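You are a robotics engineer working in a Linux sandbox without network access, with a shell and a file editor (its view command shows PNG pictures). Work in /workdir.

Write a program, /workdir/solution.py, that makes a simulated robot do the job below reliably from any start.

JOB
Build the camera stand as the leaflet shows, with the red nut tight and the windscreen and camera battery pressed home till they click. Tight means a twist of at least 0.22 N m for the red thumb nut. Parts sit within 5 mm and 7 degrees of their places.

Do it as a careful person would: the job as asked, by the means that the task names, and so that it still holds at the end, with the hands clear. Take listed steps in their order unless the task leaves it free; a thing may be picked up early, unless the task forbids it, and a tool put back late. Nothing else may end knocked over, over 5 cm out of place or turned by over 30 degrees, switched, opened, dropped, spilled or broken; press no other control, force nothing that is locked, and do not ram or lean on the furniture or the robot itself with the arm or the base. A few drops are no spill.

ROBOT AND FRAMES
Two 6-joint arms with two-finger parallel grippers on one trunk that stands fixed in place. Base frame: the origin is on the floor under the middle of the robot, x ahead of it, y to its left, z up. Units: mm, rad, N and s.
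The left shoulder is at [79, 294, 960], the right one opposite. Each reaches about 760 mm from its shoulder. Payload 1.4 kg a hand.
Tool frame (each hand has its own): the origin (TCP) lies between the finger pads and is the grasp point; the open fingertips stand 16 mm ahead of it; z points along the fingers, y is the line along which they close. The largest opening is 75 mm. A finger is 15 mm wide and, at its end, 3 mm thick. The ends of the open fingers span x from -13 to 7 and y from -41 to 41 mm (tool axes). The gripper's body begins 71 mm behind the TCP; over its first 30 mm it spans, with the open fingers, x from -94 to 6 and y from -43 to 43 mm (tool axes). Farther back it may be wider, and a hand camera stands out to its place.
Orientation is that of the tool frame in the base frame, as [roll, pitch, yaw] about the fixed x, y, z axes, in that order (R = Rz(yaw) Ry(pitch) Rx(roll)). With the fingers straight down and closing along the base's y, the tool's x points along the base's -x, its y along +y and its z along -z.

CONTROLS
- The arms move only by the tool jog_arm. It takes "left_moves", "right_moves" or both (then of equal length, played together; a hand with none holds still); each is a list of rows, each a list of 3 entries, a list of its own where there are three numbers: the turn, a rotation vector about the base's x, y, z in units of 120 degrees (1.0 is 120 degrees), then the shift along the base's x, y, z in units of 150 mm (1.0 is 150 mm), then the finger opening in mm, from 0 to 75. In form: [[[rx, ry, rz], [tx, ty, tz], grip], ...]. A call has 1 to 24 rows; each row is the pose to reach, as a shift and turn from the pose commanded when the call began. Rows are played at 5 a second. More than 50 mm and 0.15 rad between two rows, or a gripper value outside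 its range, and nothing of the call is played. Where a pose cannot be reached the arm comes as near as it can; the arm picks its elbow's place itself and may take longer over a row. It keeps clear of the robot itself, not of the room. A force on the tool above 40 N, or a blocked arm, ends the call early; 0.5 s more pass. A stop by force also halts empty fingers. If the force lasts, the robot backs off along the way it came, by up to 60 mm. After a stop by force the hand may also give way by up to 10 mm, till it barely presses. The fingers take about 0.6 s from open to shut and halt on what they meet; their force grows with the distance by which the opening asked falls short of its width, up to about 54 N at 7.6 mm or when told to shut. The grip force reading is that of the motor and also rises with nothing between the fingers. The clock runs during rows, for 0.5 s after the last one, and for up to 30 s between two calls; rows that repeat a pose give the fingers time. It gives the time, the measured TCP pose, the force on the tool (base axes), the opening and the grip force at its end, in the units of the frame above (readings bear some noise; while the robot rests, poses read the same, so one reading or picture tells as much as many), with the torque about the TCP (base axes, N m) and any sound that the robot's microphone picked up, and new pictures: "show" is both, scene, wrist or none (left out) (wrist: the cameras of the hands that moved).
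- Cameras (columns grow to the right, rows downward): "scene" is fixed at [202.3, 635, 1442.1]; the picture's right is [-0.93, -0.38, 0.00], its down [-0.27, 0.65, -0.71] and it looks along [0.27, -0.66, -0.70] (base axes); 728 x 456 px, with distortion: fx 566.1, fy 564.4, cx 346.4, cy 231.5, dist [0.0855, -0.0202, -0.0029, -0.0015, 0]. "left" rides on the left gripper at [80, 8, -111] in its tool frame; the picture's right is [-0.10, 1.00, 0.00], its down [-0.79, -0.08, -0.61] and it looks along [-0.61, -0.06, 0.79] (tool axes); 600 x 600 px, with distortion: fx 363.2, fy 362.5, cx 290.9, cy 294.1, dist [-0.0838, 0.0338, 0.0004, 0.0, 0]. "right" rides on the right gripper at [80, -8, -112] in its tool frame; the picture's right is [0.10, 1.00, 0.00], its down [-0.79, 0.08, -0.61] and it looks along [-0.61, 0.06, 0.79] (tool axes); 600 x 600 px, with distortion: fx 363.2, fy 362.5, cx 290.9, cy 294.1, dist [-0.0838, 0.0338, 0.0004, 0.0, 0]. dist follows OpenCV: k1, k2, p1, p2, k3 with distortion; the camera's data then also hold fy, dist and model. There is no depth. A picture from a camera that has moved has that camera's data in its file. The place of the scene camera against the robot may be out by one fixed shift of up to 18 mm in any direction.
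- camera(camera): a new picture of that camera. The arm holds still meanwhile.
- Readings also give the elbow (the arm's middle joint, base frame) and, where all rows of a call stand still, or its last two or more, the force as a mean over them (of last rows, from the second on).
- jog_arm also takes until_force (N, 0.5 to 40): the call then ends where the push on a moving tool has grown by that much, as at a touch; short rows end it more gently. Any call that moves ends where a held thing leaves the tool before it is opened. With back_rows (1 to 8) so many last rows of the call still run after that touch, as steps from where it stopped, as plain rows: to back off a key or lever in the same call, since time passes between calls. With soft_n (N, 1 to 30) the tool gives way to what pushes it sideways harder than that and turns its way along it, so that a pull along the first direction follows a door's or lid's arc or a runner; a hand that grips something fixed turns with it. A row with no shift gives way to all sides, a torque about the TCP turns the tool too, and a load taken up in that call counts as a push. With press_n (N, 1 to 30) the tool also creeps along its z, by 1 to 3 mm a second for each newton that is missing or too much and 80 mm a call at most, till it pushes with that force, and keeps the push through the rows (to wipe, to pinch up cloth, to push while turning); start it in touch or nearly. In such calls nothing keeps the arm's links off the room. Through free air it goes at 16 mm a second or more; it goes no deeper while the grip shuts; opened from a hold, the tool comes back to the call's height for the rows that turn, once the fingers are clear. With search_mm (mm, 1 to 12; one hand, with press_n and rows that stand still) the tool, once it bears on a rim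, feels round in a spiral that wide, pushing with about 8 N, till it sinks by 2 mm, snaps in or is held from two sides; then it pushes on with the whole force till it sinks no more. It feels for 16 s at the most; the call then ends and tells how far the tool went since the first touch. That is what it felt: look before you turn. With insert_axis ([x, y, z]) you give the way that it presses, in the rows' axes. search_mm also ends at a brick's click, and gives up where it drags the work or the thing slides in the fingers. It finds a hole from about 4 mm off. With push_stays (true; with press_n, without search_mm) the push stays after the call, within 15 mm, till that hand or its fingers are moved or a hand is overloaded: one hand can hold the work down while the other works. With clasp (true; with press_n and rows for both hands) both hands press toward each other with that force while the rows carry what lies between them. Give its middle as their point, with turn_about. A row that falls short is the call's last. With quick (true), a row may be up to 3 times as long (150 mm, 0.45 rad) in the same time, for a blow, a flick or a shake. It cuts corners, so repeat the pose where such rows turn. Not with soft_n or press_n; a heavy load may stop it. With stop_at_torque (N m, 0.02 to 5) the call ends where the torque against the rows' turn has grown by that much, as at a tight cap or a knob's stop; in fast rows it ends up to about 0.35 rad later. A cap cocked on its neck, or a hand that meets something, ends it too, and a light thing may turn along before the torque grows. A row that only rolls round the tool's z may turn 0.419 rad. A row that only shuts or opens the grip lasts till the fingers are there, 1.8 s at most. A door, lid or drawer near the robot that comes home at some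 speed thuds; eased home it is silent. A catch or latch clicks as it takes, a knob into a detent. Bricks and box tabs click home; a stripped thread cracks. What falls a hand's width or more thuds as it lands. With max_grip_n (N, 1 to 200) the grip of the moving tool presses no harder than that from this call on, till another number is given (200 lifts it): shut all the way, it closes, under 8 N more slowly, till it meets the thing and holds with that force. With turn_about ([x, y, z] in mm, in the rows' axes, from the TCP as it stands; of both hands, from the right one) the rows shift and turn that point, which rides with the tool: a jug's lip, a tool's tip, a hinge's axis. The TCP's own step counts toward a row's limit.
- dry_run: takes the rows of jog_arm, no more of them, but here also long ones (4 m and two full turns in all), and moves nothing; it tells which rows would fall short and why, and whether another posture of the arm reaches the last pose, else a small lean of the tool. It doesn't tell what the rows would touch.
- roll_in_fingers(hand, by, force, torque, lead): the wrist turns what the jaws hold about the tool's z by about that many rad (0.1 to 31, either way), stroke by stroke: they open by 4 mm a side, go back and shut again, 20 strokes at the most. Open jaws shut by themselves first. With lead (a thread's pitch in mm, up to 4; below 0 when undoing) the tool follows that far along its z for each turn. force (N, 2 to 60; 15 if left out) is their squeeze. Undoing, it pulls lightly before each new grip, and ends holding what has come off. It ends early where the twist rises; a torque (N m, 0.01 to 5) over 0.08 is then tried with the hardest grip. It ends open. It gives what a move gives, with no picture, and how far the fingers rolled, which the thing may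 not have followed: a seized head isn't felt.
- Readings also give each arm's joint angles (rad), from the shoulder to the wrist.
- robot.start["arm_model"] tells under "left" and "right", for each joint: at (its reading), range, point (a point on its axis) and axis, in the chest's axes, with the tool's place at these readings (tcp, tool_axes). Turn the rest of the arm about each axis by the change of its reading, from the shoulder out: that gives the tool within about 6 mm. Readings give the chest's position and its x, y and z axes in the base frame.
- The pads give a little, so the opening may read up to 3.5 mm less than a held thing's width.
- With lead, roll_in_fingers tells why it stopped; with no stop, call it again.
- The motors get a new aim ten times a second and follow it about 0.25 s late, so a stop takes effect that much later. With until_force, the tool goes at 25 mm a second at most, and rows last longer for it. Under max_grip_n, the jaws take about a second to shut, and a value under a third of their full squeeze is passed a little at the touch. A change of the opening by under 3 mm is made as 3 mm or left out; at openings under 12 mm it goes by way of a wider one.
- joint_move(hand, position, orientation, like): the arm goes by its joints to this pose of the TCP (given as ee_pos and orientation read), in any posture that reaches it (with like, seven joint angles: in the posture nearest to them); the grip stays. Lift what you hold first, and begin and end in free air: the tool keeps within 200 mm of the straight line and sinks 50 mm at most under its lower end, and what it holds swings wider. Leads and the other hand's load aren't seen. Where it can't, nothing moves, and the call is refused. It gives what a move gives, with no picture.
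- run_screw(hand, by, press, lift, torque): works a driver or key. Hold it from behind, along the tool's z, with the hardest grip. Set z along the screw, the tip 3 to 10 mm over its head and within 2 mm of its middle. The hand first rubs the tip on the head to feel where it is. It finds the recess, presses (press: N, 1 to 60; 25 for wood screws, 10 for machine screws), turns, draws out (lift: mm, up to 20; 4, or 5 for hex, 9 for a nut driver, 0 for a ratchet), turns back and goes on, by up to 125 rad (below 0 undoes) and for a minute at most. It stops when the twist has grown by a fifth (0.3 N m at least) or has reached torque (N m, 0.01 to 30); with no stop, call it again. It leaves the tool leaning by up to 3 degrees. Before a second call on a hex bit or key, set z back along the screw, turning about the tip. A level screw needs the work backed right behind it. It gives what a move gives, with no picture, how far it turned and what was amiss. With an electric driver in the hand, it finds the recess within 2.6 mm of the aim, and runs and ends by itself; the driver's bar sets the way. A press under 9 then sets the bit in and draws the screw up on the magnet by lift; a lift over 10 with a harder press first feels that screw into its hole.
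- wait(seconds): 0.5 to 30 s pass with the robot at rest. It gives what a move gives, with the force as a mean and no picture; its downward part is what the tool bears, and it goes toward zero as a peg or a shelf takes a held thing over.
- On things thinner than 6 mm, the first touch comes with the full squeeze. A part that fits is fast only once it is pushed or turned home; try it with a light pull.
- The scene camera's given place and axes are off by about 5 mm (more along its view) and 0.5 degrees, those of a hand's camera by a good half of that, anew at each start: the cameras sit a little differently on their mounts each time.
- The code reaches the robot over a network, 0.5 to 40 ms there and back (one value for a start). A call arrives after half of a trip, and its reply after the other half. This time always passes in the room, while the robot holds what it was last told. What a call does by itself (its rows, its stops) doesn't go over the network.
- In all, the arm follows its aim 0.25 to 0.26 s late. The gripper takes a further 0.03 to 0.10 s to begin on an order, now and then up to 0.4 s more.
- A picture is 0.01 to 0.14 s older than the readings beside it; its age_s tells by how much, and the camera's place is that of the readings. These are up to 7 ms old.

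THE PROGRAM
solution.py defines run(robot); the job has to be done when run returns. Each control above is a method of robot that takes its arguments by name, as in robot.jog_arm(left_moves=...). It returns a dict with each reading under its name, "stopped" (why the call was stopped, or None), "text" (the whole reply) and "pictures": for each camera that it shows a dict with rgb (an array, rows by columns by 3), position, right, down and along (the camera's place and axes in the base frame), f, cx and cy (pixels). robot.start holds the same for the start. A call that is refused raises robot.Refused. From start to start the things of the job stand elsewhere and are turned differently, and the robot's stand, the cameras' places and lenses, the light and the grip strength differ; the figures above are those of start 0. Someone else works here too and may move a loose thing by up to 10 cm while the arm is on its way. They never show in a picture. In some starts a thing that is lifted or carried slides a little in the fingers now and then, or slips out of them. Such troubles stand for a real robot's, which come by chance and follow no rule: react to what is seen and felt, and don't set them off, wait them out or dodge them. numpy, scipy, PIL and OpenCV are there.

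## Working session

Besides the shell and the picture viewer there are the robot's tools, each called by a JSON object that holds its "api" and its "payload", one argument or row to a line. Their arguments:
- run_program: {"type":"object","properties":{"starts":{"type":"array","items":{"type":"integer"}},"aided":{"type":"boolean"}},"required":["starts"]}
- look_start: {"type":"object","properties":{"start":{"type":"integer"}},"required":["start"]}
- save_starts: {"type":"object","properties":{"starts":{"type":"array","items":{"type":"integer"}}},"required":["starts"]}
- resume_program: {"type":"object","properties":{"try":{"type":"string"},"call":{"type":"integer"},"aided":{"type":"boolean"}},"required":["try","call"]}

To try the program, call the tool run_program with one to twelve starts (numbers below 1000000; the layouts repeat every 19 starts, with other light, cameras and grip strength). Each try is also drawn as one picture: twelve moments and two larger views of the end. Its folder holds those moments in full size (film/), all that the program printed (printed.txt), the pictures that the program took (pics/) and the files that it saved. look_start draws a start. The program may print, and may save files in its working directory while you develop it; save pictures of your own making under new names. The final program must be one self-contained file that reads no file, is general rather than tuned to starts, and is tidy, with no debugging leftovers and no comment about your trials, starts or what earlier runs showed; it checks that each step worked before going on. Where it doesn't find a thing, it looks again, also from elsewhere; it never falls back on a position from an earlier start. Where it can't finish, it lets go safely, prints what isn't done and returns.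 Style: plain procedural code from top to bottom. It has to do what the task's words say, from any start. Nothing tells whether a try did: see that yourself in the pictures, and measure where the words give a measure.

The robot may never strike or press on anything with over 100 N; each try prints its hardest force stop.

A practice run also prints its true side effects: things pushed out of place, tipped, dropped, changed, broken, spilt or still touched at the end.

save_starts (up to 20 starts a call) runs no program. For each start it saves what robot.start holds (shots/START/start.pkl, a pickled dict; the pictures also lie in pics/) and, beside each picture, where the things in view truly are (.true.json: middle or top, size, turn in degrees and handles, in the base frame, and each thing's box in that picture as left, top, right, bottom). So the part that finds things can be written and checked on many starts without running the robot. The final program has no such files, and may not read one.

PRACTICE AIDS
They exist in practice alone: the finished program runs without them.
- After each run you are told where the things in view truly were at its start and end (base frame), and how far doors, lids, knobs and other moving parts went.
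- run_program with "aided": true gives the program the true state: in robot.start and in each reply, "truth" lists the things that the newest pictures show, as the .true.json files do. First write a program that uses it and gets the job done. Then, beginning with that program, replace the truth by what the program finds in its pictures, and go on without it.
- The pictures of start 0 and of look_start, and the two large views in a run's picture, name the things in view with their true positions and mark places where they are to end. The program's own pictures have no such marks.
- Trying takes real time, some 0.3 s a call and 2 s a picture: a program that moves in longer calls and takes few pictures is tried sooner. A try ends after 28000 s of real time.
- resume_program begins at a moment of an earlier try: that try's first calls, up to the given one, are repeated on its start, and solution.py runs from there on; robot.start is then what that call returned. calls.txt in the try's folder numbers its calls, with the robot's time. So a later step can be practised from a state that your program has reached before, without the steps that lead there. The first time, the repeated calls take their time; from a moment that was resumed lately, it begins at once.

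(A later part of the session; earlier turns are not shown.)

```bash
cd /workdir; cat src/h_finding.py
```

```text
# ---------------------------------------------------------------- finding the parts

WORK_AREA = (-200, 225, -480, 480)
LOOKOUTS = ((130, -100), (130, 130), (-110, 0), (-110, 200), (-120, -200), (40, 300), (40, -300), (-100, 380),
            (-100, -380), (170, -330))
LOW_THINGS = solid([box(-330, 330, -450, 450, 0, 70)])
HUES = {"red": (-6, 20), "orange": (-53, 15), "yellow": (-78, 13), "blue": (138, 25)}
PAST_THE_EDGE = box(-600, -186, -900, 900, -60, TABLE_TOP)
PLAIN = ("silver", "white")
RESTING = (3, 3, 2, 5, 5, 8)


def colour_map(V, colour):
    """From 1 where the picture has this colour to -1 where it has not."""
    if colour not in V.maps:
        r, g, b = np.log((V.rgb + 4) / (V.white + 4).astype(np.float32)).transpose(2, 0, 1)
        strength, light = np.hypot(r - g, b - g), np.maximum(np.maximum(r, g), b)
        if colour in HUES:
            hue, width = HUES[colour]
            value = np.minimum((strength - 0.33) / 0.1, (width - np.abs(np.degrees(np.arctan2(b - g, r - g)) - hue)) / 6)
        elif colour == "dark":
            value = np.minimum((-0.45 - light) / 0.15, (0.3 - strength) / 0.08)
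        elif colour == "light":
            value = np.maximum((light + 0.6) / 0.12, (strength - 0.17) / 0.06)
        else:
            usual = cv2.medianBlur(np.clip(80 * light + 160, 0, 255).astype(np.uint8), 75)
            odd = np.maximum(np.abs(light - (usual - 160.0) / 80), cv2.medianBlur(np.uint8(100 * np.minimum(strength, 2)), 75) / 300)
            value = np.minimum((odd - 0.1) / 0.06, (0.25 - strength) / 0.08)
        V.maps[colour] = np.clip(value, -1, 1).astype(np.float32)
    return V.maps[colour]


def outline(V, piece, pose):
    """The outline of a convex piece in the picture, or None."""
    corners = np.vstack([piece["low"], piece["high"]]) if "planes" in piece else piece["edges"][:, 0]
    points = carry(inv(lens_pose(V)) @ pose, corners)
    points = points[points[:, 2] > 20]
    return cv2.convexHull(np.round(project(V, points)).astype(np.int32)) if len(points) > 2 else None


def unexplained(V, colour, others):
    """1 where the picture may show a part of this colour, 0 where something known stands."""
    mask = np.ones(V.rgb.shape[:2], np.float32)
    known = [(p, np.eye(4)) for p in KIT.pieces[3:]]
    if colour not in HUES:
        for piece, value in ((PAST_THE_EDGE, 0), (LEAFLET.pieces[0], 0), (KIT.pieces[2], 0), (KIT.pieces[0], 1)):
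            edge = np.concatenate([np.linspace(a, b, 12) for a, b in piece["edges"][:, :2]])
            polygon = outline(V, dict(edges=edge[:, None]), np.eye(4))
            if polygon is not None:
                cv2.fillConvexPoly(mask, polygon, value)
    for piece, pose in known + [(p, body_pose(V, b)) for b in V.robot + others for p in b.shape.pieces]:
        polygon = outline(V, piece, pose) if "planes" in piece else None
        if polygon is not None:
            cv2.fillConvexPoly(mask, polygon, 0)
    return cv2.erode(mask, np.ones((5, 5)))


def figure(V, S, pose):
    """The part as the view would show it: 1 for its colour, 2 for a light patch; and where that cut-out lies."""
    eye = carry(inv(pose), lens_pose(V)[:3, 3])
    polygons = [(outline(V, p, pose), 1 if "planes" in p else 2) for p in S.pieces if p.get("colour") == S.colour
                or p.get("colour") == "light" and unit(eye - p["edges"][0, 0]) @ p["edges"][0, 2] > 0.15]
    if any(polygon is None for polygon, _ in polygons):
        return None, None
    x, y, width, height = cv2.boundingRect(np.vstack([polygon for polygon, _ in polygons]))
    if max(width, height) > 900:
        return None, None
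    drawing = np.zeros((height, width), np.uint8)
    for polygon, value in polygons:
        cv2.fillConvexPoly(drawing, polygon - (x, y), value)
    return drawing, np.array([x, y])


def cut_out(image, corner, shape_):
    return cv2.warpAffine(image, np.c_[np.eye(2), -corner], shape_[::-1], flags=cv2.INTER_NEAREST)


def colour_match(V, S, pose, mask):
    """The area in mm2 that has the expected colour less that which has not, and the whole area in view."""
    drawing, corner = figure(V, S, pose)
    if drawing is None:
        return 0.0, 0.0
    weight = cut_out(mask, corner, drawing.shape) * (np.linalg.norm(
        carry(pose, S.middle) - lens_pose(V)[:3, 3]) / V.lens[0, 0]) ** 2
    match = sum((cut_out(colour_map(V, colour), corner, drawing.shape) * weight)[drawing == value].sum()
                for value, colour in ((1, S.colour), (2, "light")))
    return match, weight[drawing > 0].sum()


def seeds(S, views, masks):
    """The places with most of the part's colour, each with the view that shows it best."""
    grid = level_grid(WORK_AREA, 5, carry(S.rests[0], S.core)[2])
    flat = grid.reshape(-1, 3)
    maps = [(sample(cv2.GaussianBlur((colour_map(V, S.colour) + 0.7) * mask, (0, 0), 9), pixels(V, flat))
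             * in_sight(V, flat, [])).reshape(grid.shape[:2]) for V, mask in zip(views, masks)]
    total = np.sum(maps, 0) * ~within(TRAY_AREA, grid, -10) * np.where(grid[..., 0] > BOARD[1], 0.6, 1)
    for _ in range(5):
        k = np.unravel_index(total.argmax(), total.shape)
        if total[k] < 0.25:
            return
        total[np.linalg.norm(grid - grid[k], axis=2) < 45] = 0
        yield grid[k], int(np.argmax([m[k] / np.linalg.norm(lens_pose(V)[:3, 3] - grid[k]) ** 0.3
                                      for m, V in zip(maps, views)]))


def guesses(S, V, mask, seed):
    """For each side that the part can lie on, the ways in which its outline best covers its colour near a seed."""
    evidence, level, spot, kept = colour_map(V, S.colour) * mask, float(ground(seed)), pixels(V, seed), []
    patch = np.maximum(evidence, colour_map(V, "light") * mask * 0.5)
    for rest in S.rests:
        found = []
        for yaw in range(0, 360, 10):
            pose = spin(Z, yaw) @ rest
            core = carry(pose, S.core)
            drawing, corner = figure(V, S, frame(on_level(V, spot, level + core[2])[0] - core) @ pose)
            if drawing is None:
                continue
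            pad = max(drawing.shape) * 2 // 3
            window = np.add(drawing.shape, 2 * pad).tolist()
            match = sum(cv2.matchTemplate(cut_out(image, corner - pad, window), np.float32(drawing == value), cv2.TM_CCORR)
                        for value, image in ((1, evidence), (2, patch)) if (drawing == value).any())
            _, score, _, shift = cv2.minMaxLoc(match)
            there = on_level(V, spot + shift - pad, level + core[2])[0]
            found.append((score, frame(there - core + (ground(there) - level) * Z) @ pose))
        best = []
        for score, pose in sorted(found, key=lambda f: -f[0]):
            if len(best) < 4 and all(differ(S, pose, T, 15, 35) for _, T in best):
                best.append((score, pose))
        kept += best
    return [pose for score, pose in kept if score > 0.4 * max(score for score, _ in kept)]


def nearest_turn(S, pose, aim):
    """Of the poses in which the part looks as in this one, the one turned most like aim."""
    best = max((pose @ T for T in S.turns), key=lambda T: np.trace(T[:3, :3].T @ aim[:3, :3]))
    if S.round:
        D = best[:3, :3].T @ aim[:3, :3]
        best = best @ spin(Z, np.degrees(np.arctan2(D[1, 0] - D[0, 1], D[0, 0] + D[1, 1])))
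    return best


def offset(S, pose, aim):
    """How many mm and degrees a part is from where it should be."""
    pose = nearest_turn(S, pose, aim)
    return np.linalg.norm(carry(pose, S.middle) - carry(aim, S.middle)), size(apart(pose, aim))[1]


def twins(S, pose):
    """The other poses in which the part's coloured body fills the same room."""
    found = [pose]
    for T in S.twins:
        if all(differ(S, pose @ T, other, 6, 25) for other in found) and carry(pose @ T, S.corners)[:, 2].min() > -15:
            found.append(pose @ T)
    return found[1:]


def jostled(S, pose):
    """Some poses near to this one."""
    core = frame(carry(pose, S.core))
    steps = np.random.default_rng(0).normal(size=(8, 6)) * [5, 5, 3, 0.1, 0.1, 0.2]
    return [nudge(core, step) @ inv(core) @ pose for step in steps]


def differ(S, A, B, mm, degrees):
    shift, angle = offset(S, A, B)
    return shift > mm or angle > degrees


def grounded(S, pose):
    """The pose, raised if need be till no corner lies under the ground."""
    corners = carry(pose, S.corners)
    return raised(pose, np.clip((ground(corners, -3) - corners[:, 2]).max(), 0, 4))


def hollow_match(V, S, pose):
    """For a part that is open at the bottom only: from 1 if the end in view fits that to -1 if it does not."""
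    top = S.corners[:, 2].max()
    facing = unit(carry(inv(pose), lens_pose(V)[:3, 3]) - S.middle)[2]
    middle, rim = (carry(pose, ring(radius, 16, top * (facing > 0))) for radius in (4, 12.5))
    if abs(facing) < 0.45 or not in_sight(V, middle, [(b.shape, body_pose(V, b), 0) for b in V.robot]).all():
        return 0
    inner, outer = (sample(V.rgb, pixels(V, points))[:, 0] + 4 for points in (middle, rim))
    return -np.sign(facing) * np.clip((np.log(np.median(outer) / np.percentile(inner, 20)) - 0.16) / 0.1, -1, 1)


def rate(S, pose, views, masks, others, spread=RESTING):
    """Fits a guess to the views that show it and tells how well it agrees with them."""
    used = [k for k, V in enumerate(views) if in_sight(V, carry(pose, S.skin[::20]), [
        (b.shape, body_pose(V, b), 0) for b in V.robot]).mean() > 0.3]
    b = body(S, pose, spread=spread)
    b.score, b.share, b.match, b.seen = -np.inf, 0, 0, 0
    if used:
        settle([copy(views[k]) for k in used], [b], (4, 3, 3, 2, 1.5, 1, 1), [body(KIT, np.eye(4)), *others])
        match, area = np.sum([colour_match(views[k], S, b.pose, masks[k]) for k in used], 0)
        usual = max(np.abs(T[2, :3] - b.pose[2, :3]).max() < 0.5 for T in [S.rests[0] @ T for T in S.turns] + [np.eye(4)])
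        b.match, b.pose = match / max(area, 1), grounded(S, b.pose)
        b.score = b.met - 0.38 * b.seen + match / (40 if S.colour in PLAIN else 12) + (10 + 0.02 * b.seen) * usual
    return b


def plausible(b):
    if distance(LEAFLET, carry(b.pose, b.shape.middle)[None])[0] < -3:
        return False
    if b.shape.colour in PLAIN:
        return b.share > 0.6 and b.seen > 50
    return b.seen > 30 and any(b.share > share and b.match > match for share, match in ((0.55, 0.25), (0.72, -0.3), (0.88, -0.6)))


def search(job, name, views, hints=()):
    """All the ways in which the views allow the part to lie, the best first."""
    S, others = PARTS[name], things_as_seen(job, [], (name,))
    masks = [unexplained(V, S.colour, others) for V in views]
    found = [rate(S, pose, views, masks, others, (1.5, 1.5, 2, 2, 2, 3)) for pose in hints]
    for seed, k in seeds(S, views, masks):
        if any(plausible(b) and b.share > 0.72 for b in found):
            break
        first = sorted((rate(S, pose, views, masks, others) for pose in guesses(S, views[k], masks[k], seed)),
                       key=lambda b: -b.score)
        for b in first[:3]:
            b = max([b] + [rate(S, pose, views, masks, others) for pose in jostled(S, b.pose) if b.share < 0.75],
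                    key=lambda b: b.score)
            found += [b] + [rate(S, pose, views, masks, others) for pose in twins(S, b.pose)]
        found += first[3:]
    found = sorted(filter(plausible, found), key=lambda b: -b.score)
    return [b for k, b in enumerate(found) if all(differ(S, b.pose, o.pose, 6, 25) for o in found[:k])]


def holder_poses(S):
    return [frame(S.holder[:3]) @ T for T in about_z(4 if len(S.turns) == 1 else 1)] if S.holder else []


def adopt(job, name, found):
    """Enters a part at its likeliest pose, along with the rival poses."""
    S, best = PARTS[name], found[0]
    job.things[name] = body(S, best.pose)
    job.things[name].rivals = ([(0, best.pose @ T) for T in flat_turns(2 * S.middle[2])[::2]] if S.hollow else
                               [(b.score, b.pose) for b in found])


def hunt(job, name, views=()):
    """Looks for a part where it was last seen and then all over the table, and makes sure from a second side."""
    if name in job.things:
        forget(job, name)
    S, views, hints, spots = PARTS[name], list(views), holder_poses(PARTS[name]), [np.r_[spot, 50] for spot in LOOKOUTS]
    if name in job.lost:
        last = carry(job.lost[name], S.middle)
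        hints.append(job.lost[name])
        spots = [np.r_[last[:2], min(last[2], 50)], *sorted(spots, key=lambda spot: np.linalg.norm(spot - last))]
        if is_due(job, name) and np.linalg.norm((last - carry(seat_of(job, name), S.middle))[:2]) < 40:
            hints += [raised(seat_of(job, name), height) @ spin(axis, lean) for height in np.arange(0, S.rim + 4, 5)
                      for axis, lean in ((X, 0), (X, 8), (X, -8), (Y, 8), (Y, -8))]
            spots.insert(0, carry(seat_of(job, name), S.middle))
    for spot in spots:
        job.things["unknown"] = body(LOW_THINGS, np.eye(4))
        try:
            views.append(look_at(job, square(20, 20, spot[2], spot), (300, 350, 400, 250),
                                 from_above if spot[2] <= 50 else aslant))
            found = search(job, name, views, hints)
            if found:
                adopt(job, name, found)
                sight = unit(lens_pose(views[-1])[:3, 3] - carry(found[0].pose, S.middle))
                views.append(look_at(job, carry(found[0].pose, S.skin[::40]), (250, 300, 350),
                                     lambda back: aslant(back) + 3 * np.abs(back @ sight - 0.75), (name,)))
                found = search(job, name, views, [b.pose for b in found[:3]] + hints)
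                if found:
                    return adopt(job, name, found)
        except Trouble as trouble:
            print(f"while looking for the {name}: {trouble}")
        finally:
            del job.things["unknown"]
        job.things.pop(name, None)
    raise Trouble(f"the {name} is not to be found")
```

```bash
cd /workdir; cat src/i_grasps.py src/j_handling.py
```

```text
# ---------------------------------------------------------------- choosing grasps

FINGERTIP, APPROACH, REGRASP, FREE_LIFT = 15.7, 45.0, 3.0, 30.0

# The least leeway in the joints (rad) and room (mm) for a grasp that is planned, and for one that is already made.
PLANNED, MADE = (0.07, 3.5), (0.02, 2.0)


def backed(T, length):
    return T @ frame((0, 0, -length))


def opened(width, by=15):
    return min(width + by, WIDEST)


def grasps_of(S):
    """The tool poses, in the part's frame, in which the fingers hold the part and touch it nowhere else."""
    if not hasattr(S, "grasps"):
        rows = []
        for point, axis, width, cost in S.grips:
            across = np.roll(axis, 1)
            middle = frame(point, np.c_[np.cross(axis, across), axis, across])
            shut, wide = gripper(width + 1), gripper(opened(width))
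            for angle, flip, (beyond, extra) in product(range(0, 360, 15), (0, 180), ((13, 0), (8, 0.2), (3, 0.7))):
                T = backed(middle @ spin(Y, angle) @ spin(Z, flip), FINGERTIP - beyond)
                points = carry(inv(T), S.skin[::2])
                if distance(shut, points).min() > 0 and distance(wide, np.vstack([points, points + 20 * Z])).min() > 2.5:
                    rows.append((T, width, cost + extra))
        S.grasps = grasp_list(*zip(*rows))
    return S.grasps


def grasp_list(poses, widths, costs, limits=PLANNED):
    return SimpleNamespace(poses=np.array(poses), widths=np.array(widths, float), costs=np.array(costs, float),
                           limits=limits)


def alike(poses, T, mm, degrees):
    return ((np.linalg.norm(poses[:, :3, 3] - T[:3, 3], axis=1) < mm)
            & ((poses[:, :3, :3] * T[:3, :3]).sum((1, 2)) > 1 + 2 * np.cos(np.radians(degrees))))


def tire_of(S, grasp):
    """Makes a grasp dearer each time that it is used, so that the hands never go round in circles."""
    grasps = grasps_of(S)
    grasps.costs += 1.5 * np.any([alike(grasps.poses, T @ grasp, 12, 10) for T in S.turns], 0)


def lowest(tools):
    return (tools[:, 2, :3] @ OUTERMOST.T).min(1) + tools[:, 2, 3]


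def tool_costs(hand, tools, widths, lift, solids, by=15, limits=PLANNED):
    """What it costs to come to these tool poses from behind and to rise from them; inf where it cannot be done."""
    costs = np.full(len(tools), np.inf)
    i = np.flatnonzero((tools[:, 2, 2] < 0.5) & (lowest(tools) > TABLE_TOP))
    postures = [postures_for(hand, T) for T in (tools[i], backed(tools[i], APPROACH), raised(tools[i], lift))]
    margin = np.min([leeway(q) for q in postures], 0)
    postures.append((2 * postures[0] + postures[1]) / 3)
    for width in set(widths[i[margin > limits[0]]]):
        k = np.flatnonzero((margin > limits[0]) & (widths[i] == width))
        if solids is None:
            free = room(spread_over(tools[i[k]], gripper(opened(width, by)).corners), [])
        else:
            free = np.min([clearance(hand, q[k], solids, opened(width, by)) for q in postures], 0)
        costs[i[k]] = np.where(free > limits[1], np.interp(margin[k], (0.07, 0.15, 0.3), (1.4, 0.45, 0))
                               + 0.2 * np.maximum(0, 7 - free), np.inf)
    for T in hand.shunned:
        costs += 2.5 * alike(tools, T, 60, 22)
    return costs + 0.6 * np.maximum(0, 0.2 + SIDE[hand.name] * tools[:, 1, 2])


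def access(hand, S, grasps, pose, lift, solids=None, by=15):
    """What each grasp costs with the part at this pose, and the turn of the part that suits it best."""
    turns = np.array(S.turns)
    tools = (pose @ turns[:, None] @ grasps.poses).reshape(-1, 4, 4)
    costs = tool_costs(hand, tools, np.tile(grasps.widths, len(turns)), lift, solids, by, grasps.limits)
    costs = costs.reshape(len(turns), -1)
    return costs.min(0), turns[costs.argmin(0)]


def is_due(job, name):
    """Whether all the parts that come before this one are in."""
    return job.done >= set(list(PARTS)[:list(PARTS).index(name)])


def seat_of(job, name):
    S = PARTS[name]
    return S.seat if S.base == "kit" else job.things[S.base].pose @ S.seat


def lift_for(job, name):
    """How far a part has to rise to be clear of its holder or its seat."""
    S, pose = PARTS[name], job.things[name].pose
    if S.holder and np.linalg.norm(carry(pose, S.middle)[:2] - S.holder[:2]) < 10 and abs(pose[2, 2]) > 0.9:
        return S.holder[3] + 18
    if is_due(job, name) and offset(S, pose, seat_of(job, name))[0] < S.depth + 5:
        return S.depth + 18
    return FREE_LIFT


def free_spots(job, name, count):
    """Level spots on the plate or the board that are far from all else, the best first."""
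    S, left = PARTS[name], job.hands["left"]
    spots = level_grid(BOARD, 10, 0).reshape(-1, 3)
    spots[:, 2] = ground(spots)
    reach = S.radius + 6
    flat = within(PLATE, spots, -reach) | (within(BOARD, spots, -reach) & ~within(PLATE, spots, reach))
    spots = spots[flat]
    free = room(spots[:, None] + np.outer([15, 60, 120, 170], Z), obstacles(job, left, (name,), False), 110, False)
    score = np.where(free > reach + 12, free - 0.25 * np.linalg.norm(carry(kit_pose(left), spots)[:, :2] - (370, 0), axis=1),
                     -np.inf)
    found = []
    while len(found) < count and score.max() > -np.inf:
        found.append(spots[score.argmax()])
        score[np.linalg.norm(spots - found[-1], axis=1) < 440 / count] = -np.inf
    return found


def resting_poses(job, name):
    S = PARTS[name]
    return [frame(spot) @ T @ rest for spot in free_spots(job, name, 4) for rest in S.rests[:S.firm] for T in about_z(12)]


def meeting_poses(job, S):
    """Poses over the table in which a part might be passed from hand to hand."""
    chance, count = np.random.default_rng(0), 40000
    poses = np.tile(np.eye(4), (count, 1, 1))
    poses[:, :3, :3] = Rotation.random(count, chance).as_matrix()
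    poses[:, :3, 3] = chance.uniform((-155, -240, 60), (-70, 240, 220), (count, 3)) - kit_pose(job.hands["left"])[1, 3] * Y
    return poses @ frame(-S.middle)


def hand_gaps(giver, width, takers):
    """The gap between one gripper that holds a part and the other as it comes to each of these grasps."""
    gaps = np.zeros(len(takers.poses))
    for taker_width in set(takers.widths):
        k = takers.widths == taker_width
        poses = np.concatenate([inv(giver) @ backed(takers.poses[k], length) for length in (0, 20)])
        first, second = opened(width, 10), opened(taker_width, 12)
        gaps[k] = np.minimum(room(spread_over(poses, gripper_skin(second)[::3]), [(gripper(first), np.eye(4))], 25, False),
                             room(spread_over(inv(poses), gripper_skin(first)[::3]), [(gripper(second), np.eye(4))], 25, False)
                             ).reshape(2, -1).min(0)
    return gaps


def varied(grasps, costs, count):
    """The cheapest grasps that are not much like each other."""
    costs, chosen = costs.copy(), []
    while len(chosen) < count and costs.min() < np.inf:
        chosen.append(costs.argmin())
        costs[alike(grasps.poses, grasps.poses[chosen[-1]], 7, 18)] = np.inf
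    return chosen


def meeting_costs(hand, meetings, grasp):
    costs, way = np.full(len(meetings), np.inf), meetings[:, :3, :3] @ grasp[:3, 2]
    i = np.flatnonzero((way[:, 0] > -0.6) & (way[:, 1] * SIDE[hand.name] < 0.3) & (way[:, 2] < 0.5))
    tools = meetings[i] @ grasp
    margin = leeway(postures_for(hand, tools))
    i, tools, margin = i[margin > 0.08], tools[margin > 0.08], margin[margin > 0.08]
    margin = np.minimum(margin, leeway(postures_for(hand, backed(tools, APPROACH))))
    costs[i] = np.where((margin > 0.08) & (lowest(tools) > 20), 3 * np.maximum(0, 0.3 - margin), np.inf)
    return costs


def handovers(job, S, giver, held, chosen, grasps, values):
    """Ways to pass a part on from the chosen grasps, each a cost, both grasps and the meeting pose."""
    taker = job.hands[OTHER[giver.name]]
    turns = S.turns[::max(1, len(S.turns) // 4)]
    good = varied(grasps, values + grasps.costs, 100 // len(turns))
    if not good or not chosen:
        return []
    takers = grasp_list([T @ grasps.poses[k] for k in good for T in turns], np.repeat(grasps.widths[good], len(turns)),
                        np.repeat((values + grasps.costs)[good], len(turns)))
    meetings, ways = meeting_poses(job, S), []
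    taking = np.array([meeting_costs(taker, meetings, T) for T in takers.poses])
    for k in chosen:
        giving = meeting_costs(giver, meetings, held.poses[k]) + 0.002 * meetings[:, 2, 3]
        i = np.flatnonzero(giving < np.inf)
        gaps = hand_gaps(held.poses[k], held.widths[k], takers)
        costs = taking[:, i] + giving[i] + np.where(gaps > 5, takers.costs + 0.1 * np.maximum(0, 20 - gaps), np.inf)[:, None]
        ways += [(costs[j, m] + REGRASP, k, takers.poses[j], takers.widths[j], meetings[i[m]])
                 for j, m in np.argwhere(costs < min(costs.min(initial=99) + 1.5, 99))]
    return sorted(ways, key=lambda way: way[0])


def seating_costs(job, name, grasps):
    S = PARTS[name]
    return {hand.name: access(hand, S, grasps, raised(seat_of(job, name), S.slack), S.depth + 20 - S.slack,
                              obstacles(job, hand, (name,), False), 8) for hand in job.hands.values()}


def with_regrasp(job, name, grasps, values, wanted):
    """What finishing costs from each grasp if the part may first be set down or handed over once more."""
    S, better = PARTS[name], {side: costs.copy() for side, costs in values.items()}
    for pose in resting_poses(job, name):
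        costs = {side: access(hand, S, grasps, pose, FREE_LIFT)[0] for side, hand in job.hands.items()}
        onward = min((costs[side] + grasps.costs + values[side]).min() for side in HANDS) + REGRASP
        better = {side: np.minimum(better[side], costs[side] + onward) for side in HANDS}
    for side, hand in job.hands.items():
        for cost, k, *_ in handovers(job, S, hand, grasps, varied(grasps, wanted[side], 60), grasps, values[OTHER[side]]):
            better[side][k] = min(better[side][k], cost)
    return better


def slants(tools):
    """Changes to the tool poses, each with its cost, that a part lying free forgives: leans, swings and a shallow grip."""
    upward = tools[:, 2, :3]
    steps = [(np.tile(np.r_[0, 0, 0, np.radians(lean), 0, 0], (len(tools), 1)), 2) for lean in (6, -6)]
    steps += [(np.c_[0 * upward, np.radians(swing) * upward], 2 + abs(swing) / 10) for swing in (10, -10, 20, -20)]
    steps += [(np.c_[upward * np.clip(ground(tools[:, :3, 3], 45) + 1.3 - lowest(tools), 0, 5.5)[:, None], 0 * upward], 3)]
    for step, cost in steps:
        changes = np.tile(np.eye(4), (len(tools), 1, 1))
        changes[:, :3, 3], changes[:, :3, :3] = step[:, :3], Rotation.from_rotvec(step[:, 3:]).as_matrix()
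        yield changes, cost


def picking_costs(job, name, hand, grasps):
    """For each grasp: what picking the part up costs, its turn for that, and a slant that helps the hand to reach."""
    b, solids, lift = job.things[name], obstacles(job, hand, (name,), False), lift_for(job, name)
    turns = np.array(b.shape.turns)
    tools, widths = (b.pose @ turns[:, None] @ grasps.poses).reshape(-1, 4, 4), np.tile(grasps.widths, len(turns))
    costs, changes = tool_costs(hand, tools, widths, lift, solids), np.tile(np.eye(4), (len(tools), 1, 1))
    for change, extra in slants(tools) if lift == FREE_LIFT else ():
        i = np.flatnonzero(costs == np.inf)
        costs[i], changes[i] = tool_costs(hand, tools[i] @ change[i], widths[i], lift, solids) + extra, change[i]
    costs = costs.reshape(len(turns), -1)
    best = costs.argmin(0)
    return costs.min(0) + grasps.costs, turns[best], changes.reshape(len(turns), -1, 4, 4)[best, np.arange(len(best))]


def choose_pick(job, name):
    """The hand, the grasp, its width and the slant with which to pick a part up."""
    b, S = job.things[name], PARTS[name]
    grasps = grasps_of(S)
    if S.round and abs(b.pose[2, 2]) < 0.9:
        b.pose = b.pose @ spin(Z, np.degrees(np.arctan2(b.pose[2, 1], b.pose[2, 0])))
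    picks = {side: picking_costs(job, name, hand, grasps) for side, hand in job.hands.items()}
    first = {side: picks[side][0] for side in HANDS}
    values = {side: costs for side, (costs, _) in seating_costs(job, name, grasps).items()}
    for regrasps in range(3):
        side = min(HANDS, key=lambda side: (first[side] + values[side]).min())
        k = (first[side] + values[side]).argmin()
        if first[side][k] + values[side][k] < REGRASP * (regrasps + 1.5) or regrasps == 2:
            break
        values = with_regrasp(job, name, grasps, values, first)
    if first[side][k] + values[side][k] == np.inf:
        raise Trouble(f"no grasp leads the {name} to its place")
    b.pose = b.pose @ picks[side][1][k]
    return job.hands[side], grasps.poses[k], grasps.widths[k], picks[side][2][k]


# ---------------------------------------------------------------- picking up, passing on and setting down

IN_HAND, SLID = (4, 0.5, 4, 1.5, 8, 1.5), (8, 1, 8, 3, 18, 3)
SEATED, SETTLING = (0.4, 0.4, 1.5, 0.7, 0.7, 1.5), (1.5, 1.5, 6, 2.5, 3.5, 2.5)
COARSE, FINE = (10, 8, 6, 4, 3, 2, 1.5, 1, 1), (5, 4, 3, 2, 1.5, 1, 1, 0.8, 0.8)


def squashed(S, axis, ratio):
    """A soft shape pressed flatter along an axis."""
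    A, S = np.eye(3) + (ratio - 1) * np.outer(axis, axis), copy(S)
    planes = np.c_[S.planes[:, :3] @ inv(A), S.planes[:, 3]]
    S.planes = planes / np.linalg.norm(planes[:, :3], axis=1, keepdims=True)
    S.P, S.tangent, S.N1, S.N2 = S.P @ A, unit(S.tangent @ A), unit(S.N1 @ inv(A)), unit(S.N2 @ inv(A))
    return S


def shape_now(job, b):
    hand = job.hands.get(b.hand)
    return squashed(b.shape, b.pose[1, :3], (hand.width + 0.5) / hand.held_width) if hand and b.shape.give else b.shape


def best_start(views, b, others, hints):
    """Puts a body where its edges fit best, of its own pose, the hints and poses within about twice its spread."""
    steps = np.random.default_rng(0).normal(size=(15, 6)) * np.r_[b.spread[:3], np.radians(b.spread[3:])] * 1.8
    best = None
    for k, pose in enumerate([b.pose, *hints, *[nudge(b.pivot, step) @ inv(b.pivot) @ b.pose for step in steps]]):
        trial = body(b.shape, pose, b.hand, b.spread, b.pivot)
        settle([copy(V) for V in views], [trial], COARSE, others)
        trial.score = trial.met - 0.5 * trial.seen - 8 * (k > len(hints))
        best = trial if best is None or trial.score > best.score else best
        if best.share > 0.72 and k >= len(hints):
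            break
    b.pose = best.pose


def observe(job, hands, spreads):
    """Looks with these hands' cameras and fits the named things, each within its spread, and the hands together."""
    views = [look(job, hand) for hand in hands]
    own = [V.hand for V in views]
    bodies = {}
    for name, spread in spreads.items():
        b = job.things[name]
        pose = place_of(job, b)
        bodies[name] = (body(shape_now(job, b), b.pose, b.hand, spread, np.eye(4)) if b.hand in own else
                        body(shape_now(job, b), pose, None, spread, pose if spread in (SEATED, SETTLING) else None))
    others = [body(KIT, np.eye(4)), *things_as_seen(job, views, spreads)]
    for name, b in bodies.items():
        hints = [nearest_turn(b.shape, seat_of(job, name), b.pose)] if b.spread == SETTLING else []
        best_start(views, b, others + [o for o in bodies.values() if o is not b], hints)
    settle(views, list(bodies.values()), FINE, others)
    for name, b in bodies.items():
        b.good = b.share > 0.55 and b.seen > 25
    if all(b.good or b.seen <= 25 for b in bodies.values()):
        for hand, V in zip(hands, views):
            learn(hand, V)
    for name, b in bodies.items():
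        old = job.things[name]
        if b.good:
            pose = nearest_turn(b.shape, b.pose, old.pose if b.hand == old.hand else place_of(job, old))
            pose = grounded(b.shape, pose) if b.spread == RESTING else pose
            old.pose = pose if b.hand == old.hand else inv(tool_pose(job.hands[old.hand])) @ pose
    return views, bodies


def take(job, hand, name, grasp, width, slant=np.eye(4)):
    """Shuts the fingers on a part that lies about or that the other hand holds."""
    b = job.things[name]
    planned = place_of(job, b) @ grasp @ slant
    travel(job, hand, backed(planned, APPROACH), opened(width))
    if not observe(job, [hand], {name: RESTING if b.hand is None else (3, 3, 3, 2, 2, 2)})[1][name].good:
        raise Trouble(f"the {name} is not where it was")
    pose = place_of(job, b) @ grasp @ slant
    if leeway(postures_for(hand, pose))[0] < 0.03:
        pose = frame(pose[:3, 3], planned[:3, :3])
    glide(job, hand, backed(pose, 20), hold=2)
    glide(job, hand, pose, 5, hold=2)
    miss = size(apart(tool_pose(hand), pose))[0]
    if miss > 6:
        raise Trouble(f"the {hand.name} hand met something on its way to the {name}")
    if miss > 1.5 or slant[:3, 3].any():
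        glide(job, hand, raised(pose, -2.5 * slant[:3, 3].any()), 5)
    tire_of(b.shape, grasp)
    set_grip(job, hand, 0, max_grip_n=b.shape.squeeze if width > 6 else 200)
    if not width - 4 - b.shape.give < hand.width < width + 3:
        raise Trouble(f"the {hand.name} hand did not get hold of the {name}")
    giver = job.hands.get(b.hand)
    b.pose, b.hand = inv(grasp @ frame(slant[:3, 3])), hand.name
    hand.load, hand.held_width = name, width
    if giver:
        back_off(job, giver)


def back_off(job, hand):
    """Opens the fingers a little and draws them back."""
    hand.load = None
    set_grip(job, hand, opened(hand.held_width, 9), max_grip_n=200)
    glide(job, hand, backed(tool_pose(hand), APPROACH), 8)


def let_go(job, hand):
    b = job.things[hand.load]
    b.pose, b.hand = place_of(job, b), None
    back_off(job, hand)


def check_hold(job, hand):
    """Finds how the part lies in the fingers."""
    if not any(observe(job, [hand], {hand.load: spread})[1][hand.load].good for spread in (IN_HAND, SLID)):
        raise Trouble(f"the {hand.load} does not show in the {hand.name} hand")


def make_sure(job, name):
    """Looks at a part from close by till it is clear which way round it lies."""
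    b, S = job.things[name], PARTS[name]
    taken = []
    while len(b.rivals) > 1 and b.rivals[0][0] - b.rivals[1][0] < 45 and len(taken) < 3:
        axis = b.pose[:3, :3] @ S.telltale
        V = look_at(job, carry(b.pose, S.skin[::40]), (170, 210, 260), lambda back: 4 * (
            1 - np.abs(back @ axis)) + sum(2 * (back @ old > 0.9) for old in taken), (name,))
        taken.append(unit(lens_pose(V)[:3, 3] - b.pose[:3, 3]))
        others = things_as_seen(job, [], (name,))
        mask = unexplained(V, S.colour, others)
        fits = [rate(S, pose, [V], [mask], others) for _, pose in b.rivals]
        if not any(plausible(fit) for fit in fits):
            raise Trouble(f"the {name} is not where it was")
        b.rivals = sorted(((score + (40 * hollow_match(V, S, fit.pose) if S.hollow else fit.score), pose)
                           for (score, pose), fit in zip(b.rivals, fits)), key=lambda rival: -rival[0])
        b.pose = b.rivals[0][1]
    b.rivals = []


def pick_up(job, name):
    make_sure(job, name)
    hand, grasp, width, slant = choose_pick(job, name)
    lift = lift_for(job, name)
    park(job, job.hands[OTHER[hand.name]])
    take(job, hand, name, grasp, width, slant)
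    glide(job, hand, raised(tool_pose(hand), lift), 6)
    check_hold(job, hand)


def present_grasp(job, name):
    b = job.things[name]
    return grasp_list([inv(b.pose)], [job.hands[b.hand].held_width], [0], MADE)


def set_down(job, hand, pose):
    b = job.things[hand.load]
    travel(job, hand, raised(pose, 25) @ inv(b.pose))
    check_hold(job, hand)
    glide(job, hand, raised(pose, 8) @ inv(b.pose), hold=2)
    glide(job, hand, raised(pose, -1) @ inv(b.pose), 3)
    let_go(job, hand)
    b.pose = pose


def hand_over(job, giver, grasp, width, meeting):
    name, taker = giver.load, job.hands[OTHER[giver.name]]
    park(job, taker)
    travel(job, giver, meeting @ inv(job.things[name].pose))
    check_hold(job, giver)
    take(job, taker, name, grasp, width)
    park(job, giver)
    check_hold(job, taker)


def meeting_is_free(job, name, grasp, width, meeting):
    """Whether both arms have room at a meeting."""
    b = job.things[name]
    giver, taker = job.hands[b.hand], job.hands[OTHER[b.hand]]
    given, taken = (np.concatenate([postures_for(hand, backed(T, length)) for length in (0, APPROACH)])
                    for hand, T in ((giver, meeting @ inv(b.pose)), (taker, meeting @ grasp)))
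    return (clearance(giver, given, obstacles(job, giver, (name,), False), WIDEST, load_skin(job, giver)).min() > 20
            and clearance(taker, taken, obstacles(job, taker, (name,), False), WIDEST).min() > 20
            and clearance(taker, taken, arm_solids(giver, given[0])[1:], WIDEST).min() > 25
            and clearance(giver, given, arm_solids(taker, taken[0])[1:], WIDEST).min() > 25)


def regrasp(job, name):
    """Sets the held part down or passes it to the other hand, whichever brings it nearer to its seat."""
    S, hand = PARTS[name], job.hands[job.things[name].hand]
    grasps, held, lying_about = grasps_of(S), present_grasp(job, name), resting_poses(job, name)
    values = {side: costs for side, (costs, _) in seating_costs(job, name, grasps).items()}
    solids = {side: obstacles(job, job.hands[side], (name,), False) for side in HANDS}
    for _ in range(3):
        downs = []
        for pose in lying_about:
            (cost,), (turned,) = access(hand, S, held, pose, FREE_LIFT, solids[hand.name], 10)
            if cost < np.inf:
                onward = min((access(job.hands[side], S, grasps, pose, FREE_LIFT, solids[side])[0]
                              + grasps.costs + values[side]).min() for side in HANDS)
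                downs.append((cost + REGRASP + onward, pose @ turned))
        cost, pose = min(downs, key=lambda down: down[0], default=(np.inf, None))
        for passing, _, grasp, width, meeting in handovers(job, S, hand, held, [0], grasps, values[OTHER[hand.name]])[:300]:
            if passing + 0.5 < cost and meeting_is_free(job, name, grasp, width, meeting):
                return hand_over(job, hand, grasp, width, meeting)
        if cost < np.inf:
            return set_down(job, hand, pose)
        values = with_regrasp(job, name, grasps, values, {side: grasps.costs for side in HANDS})
    raise Trouble(f"no regrasp leads the {name} to its place")
```

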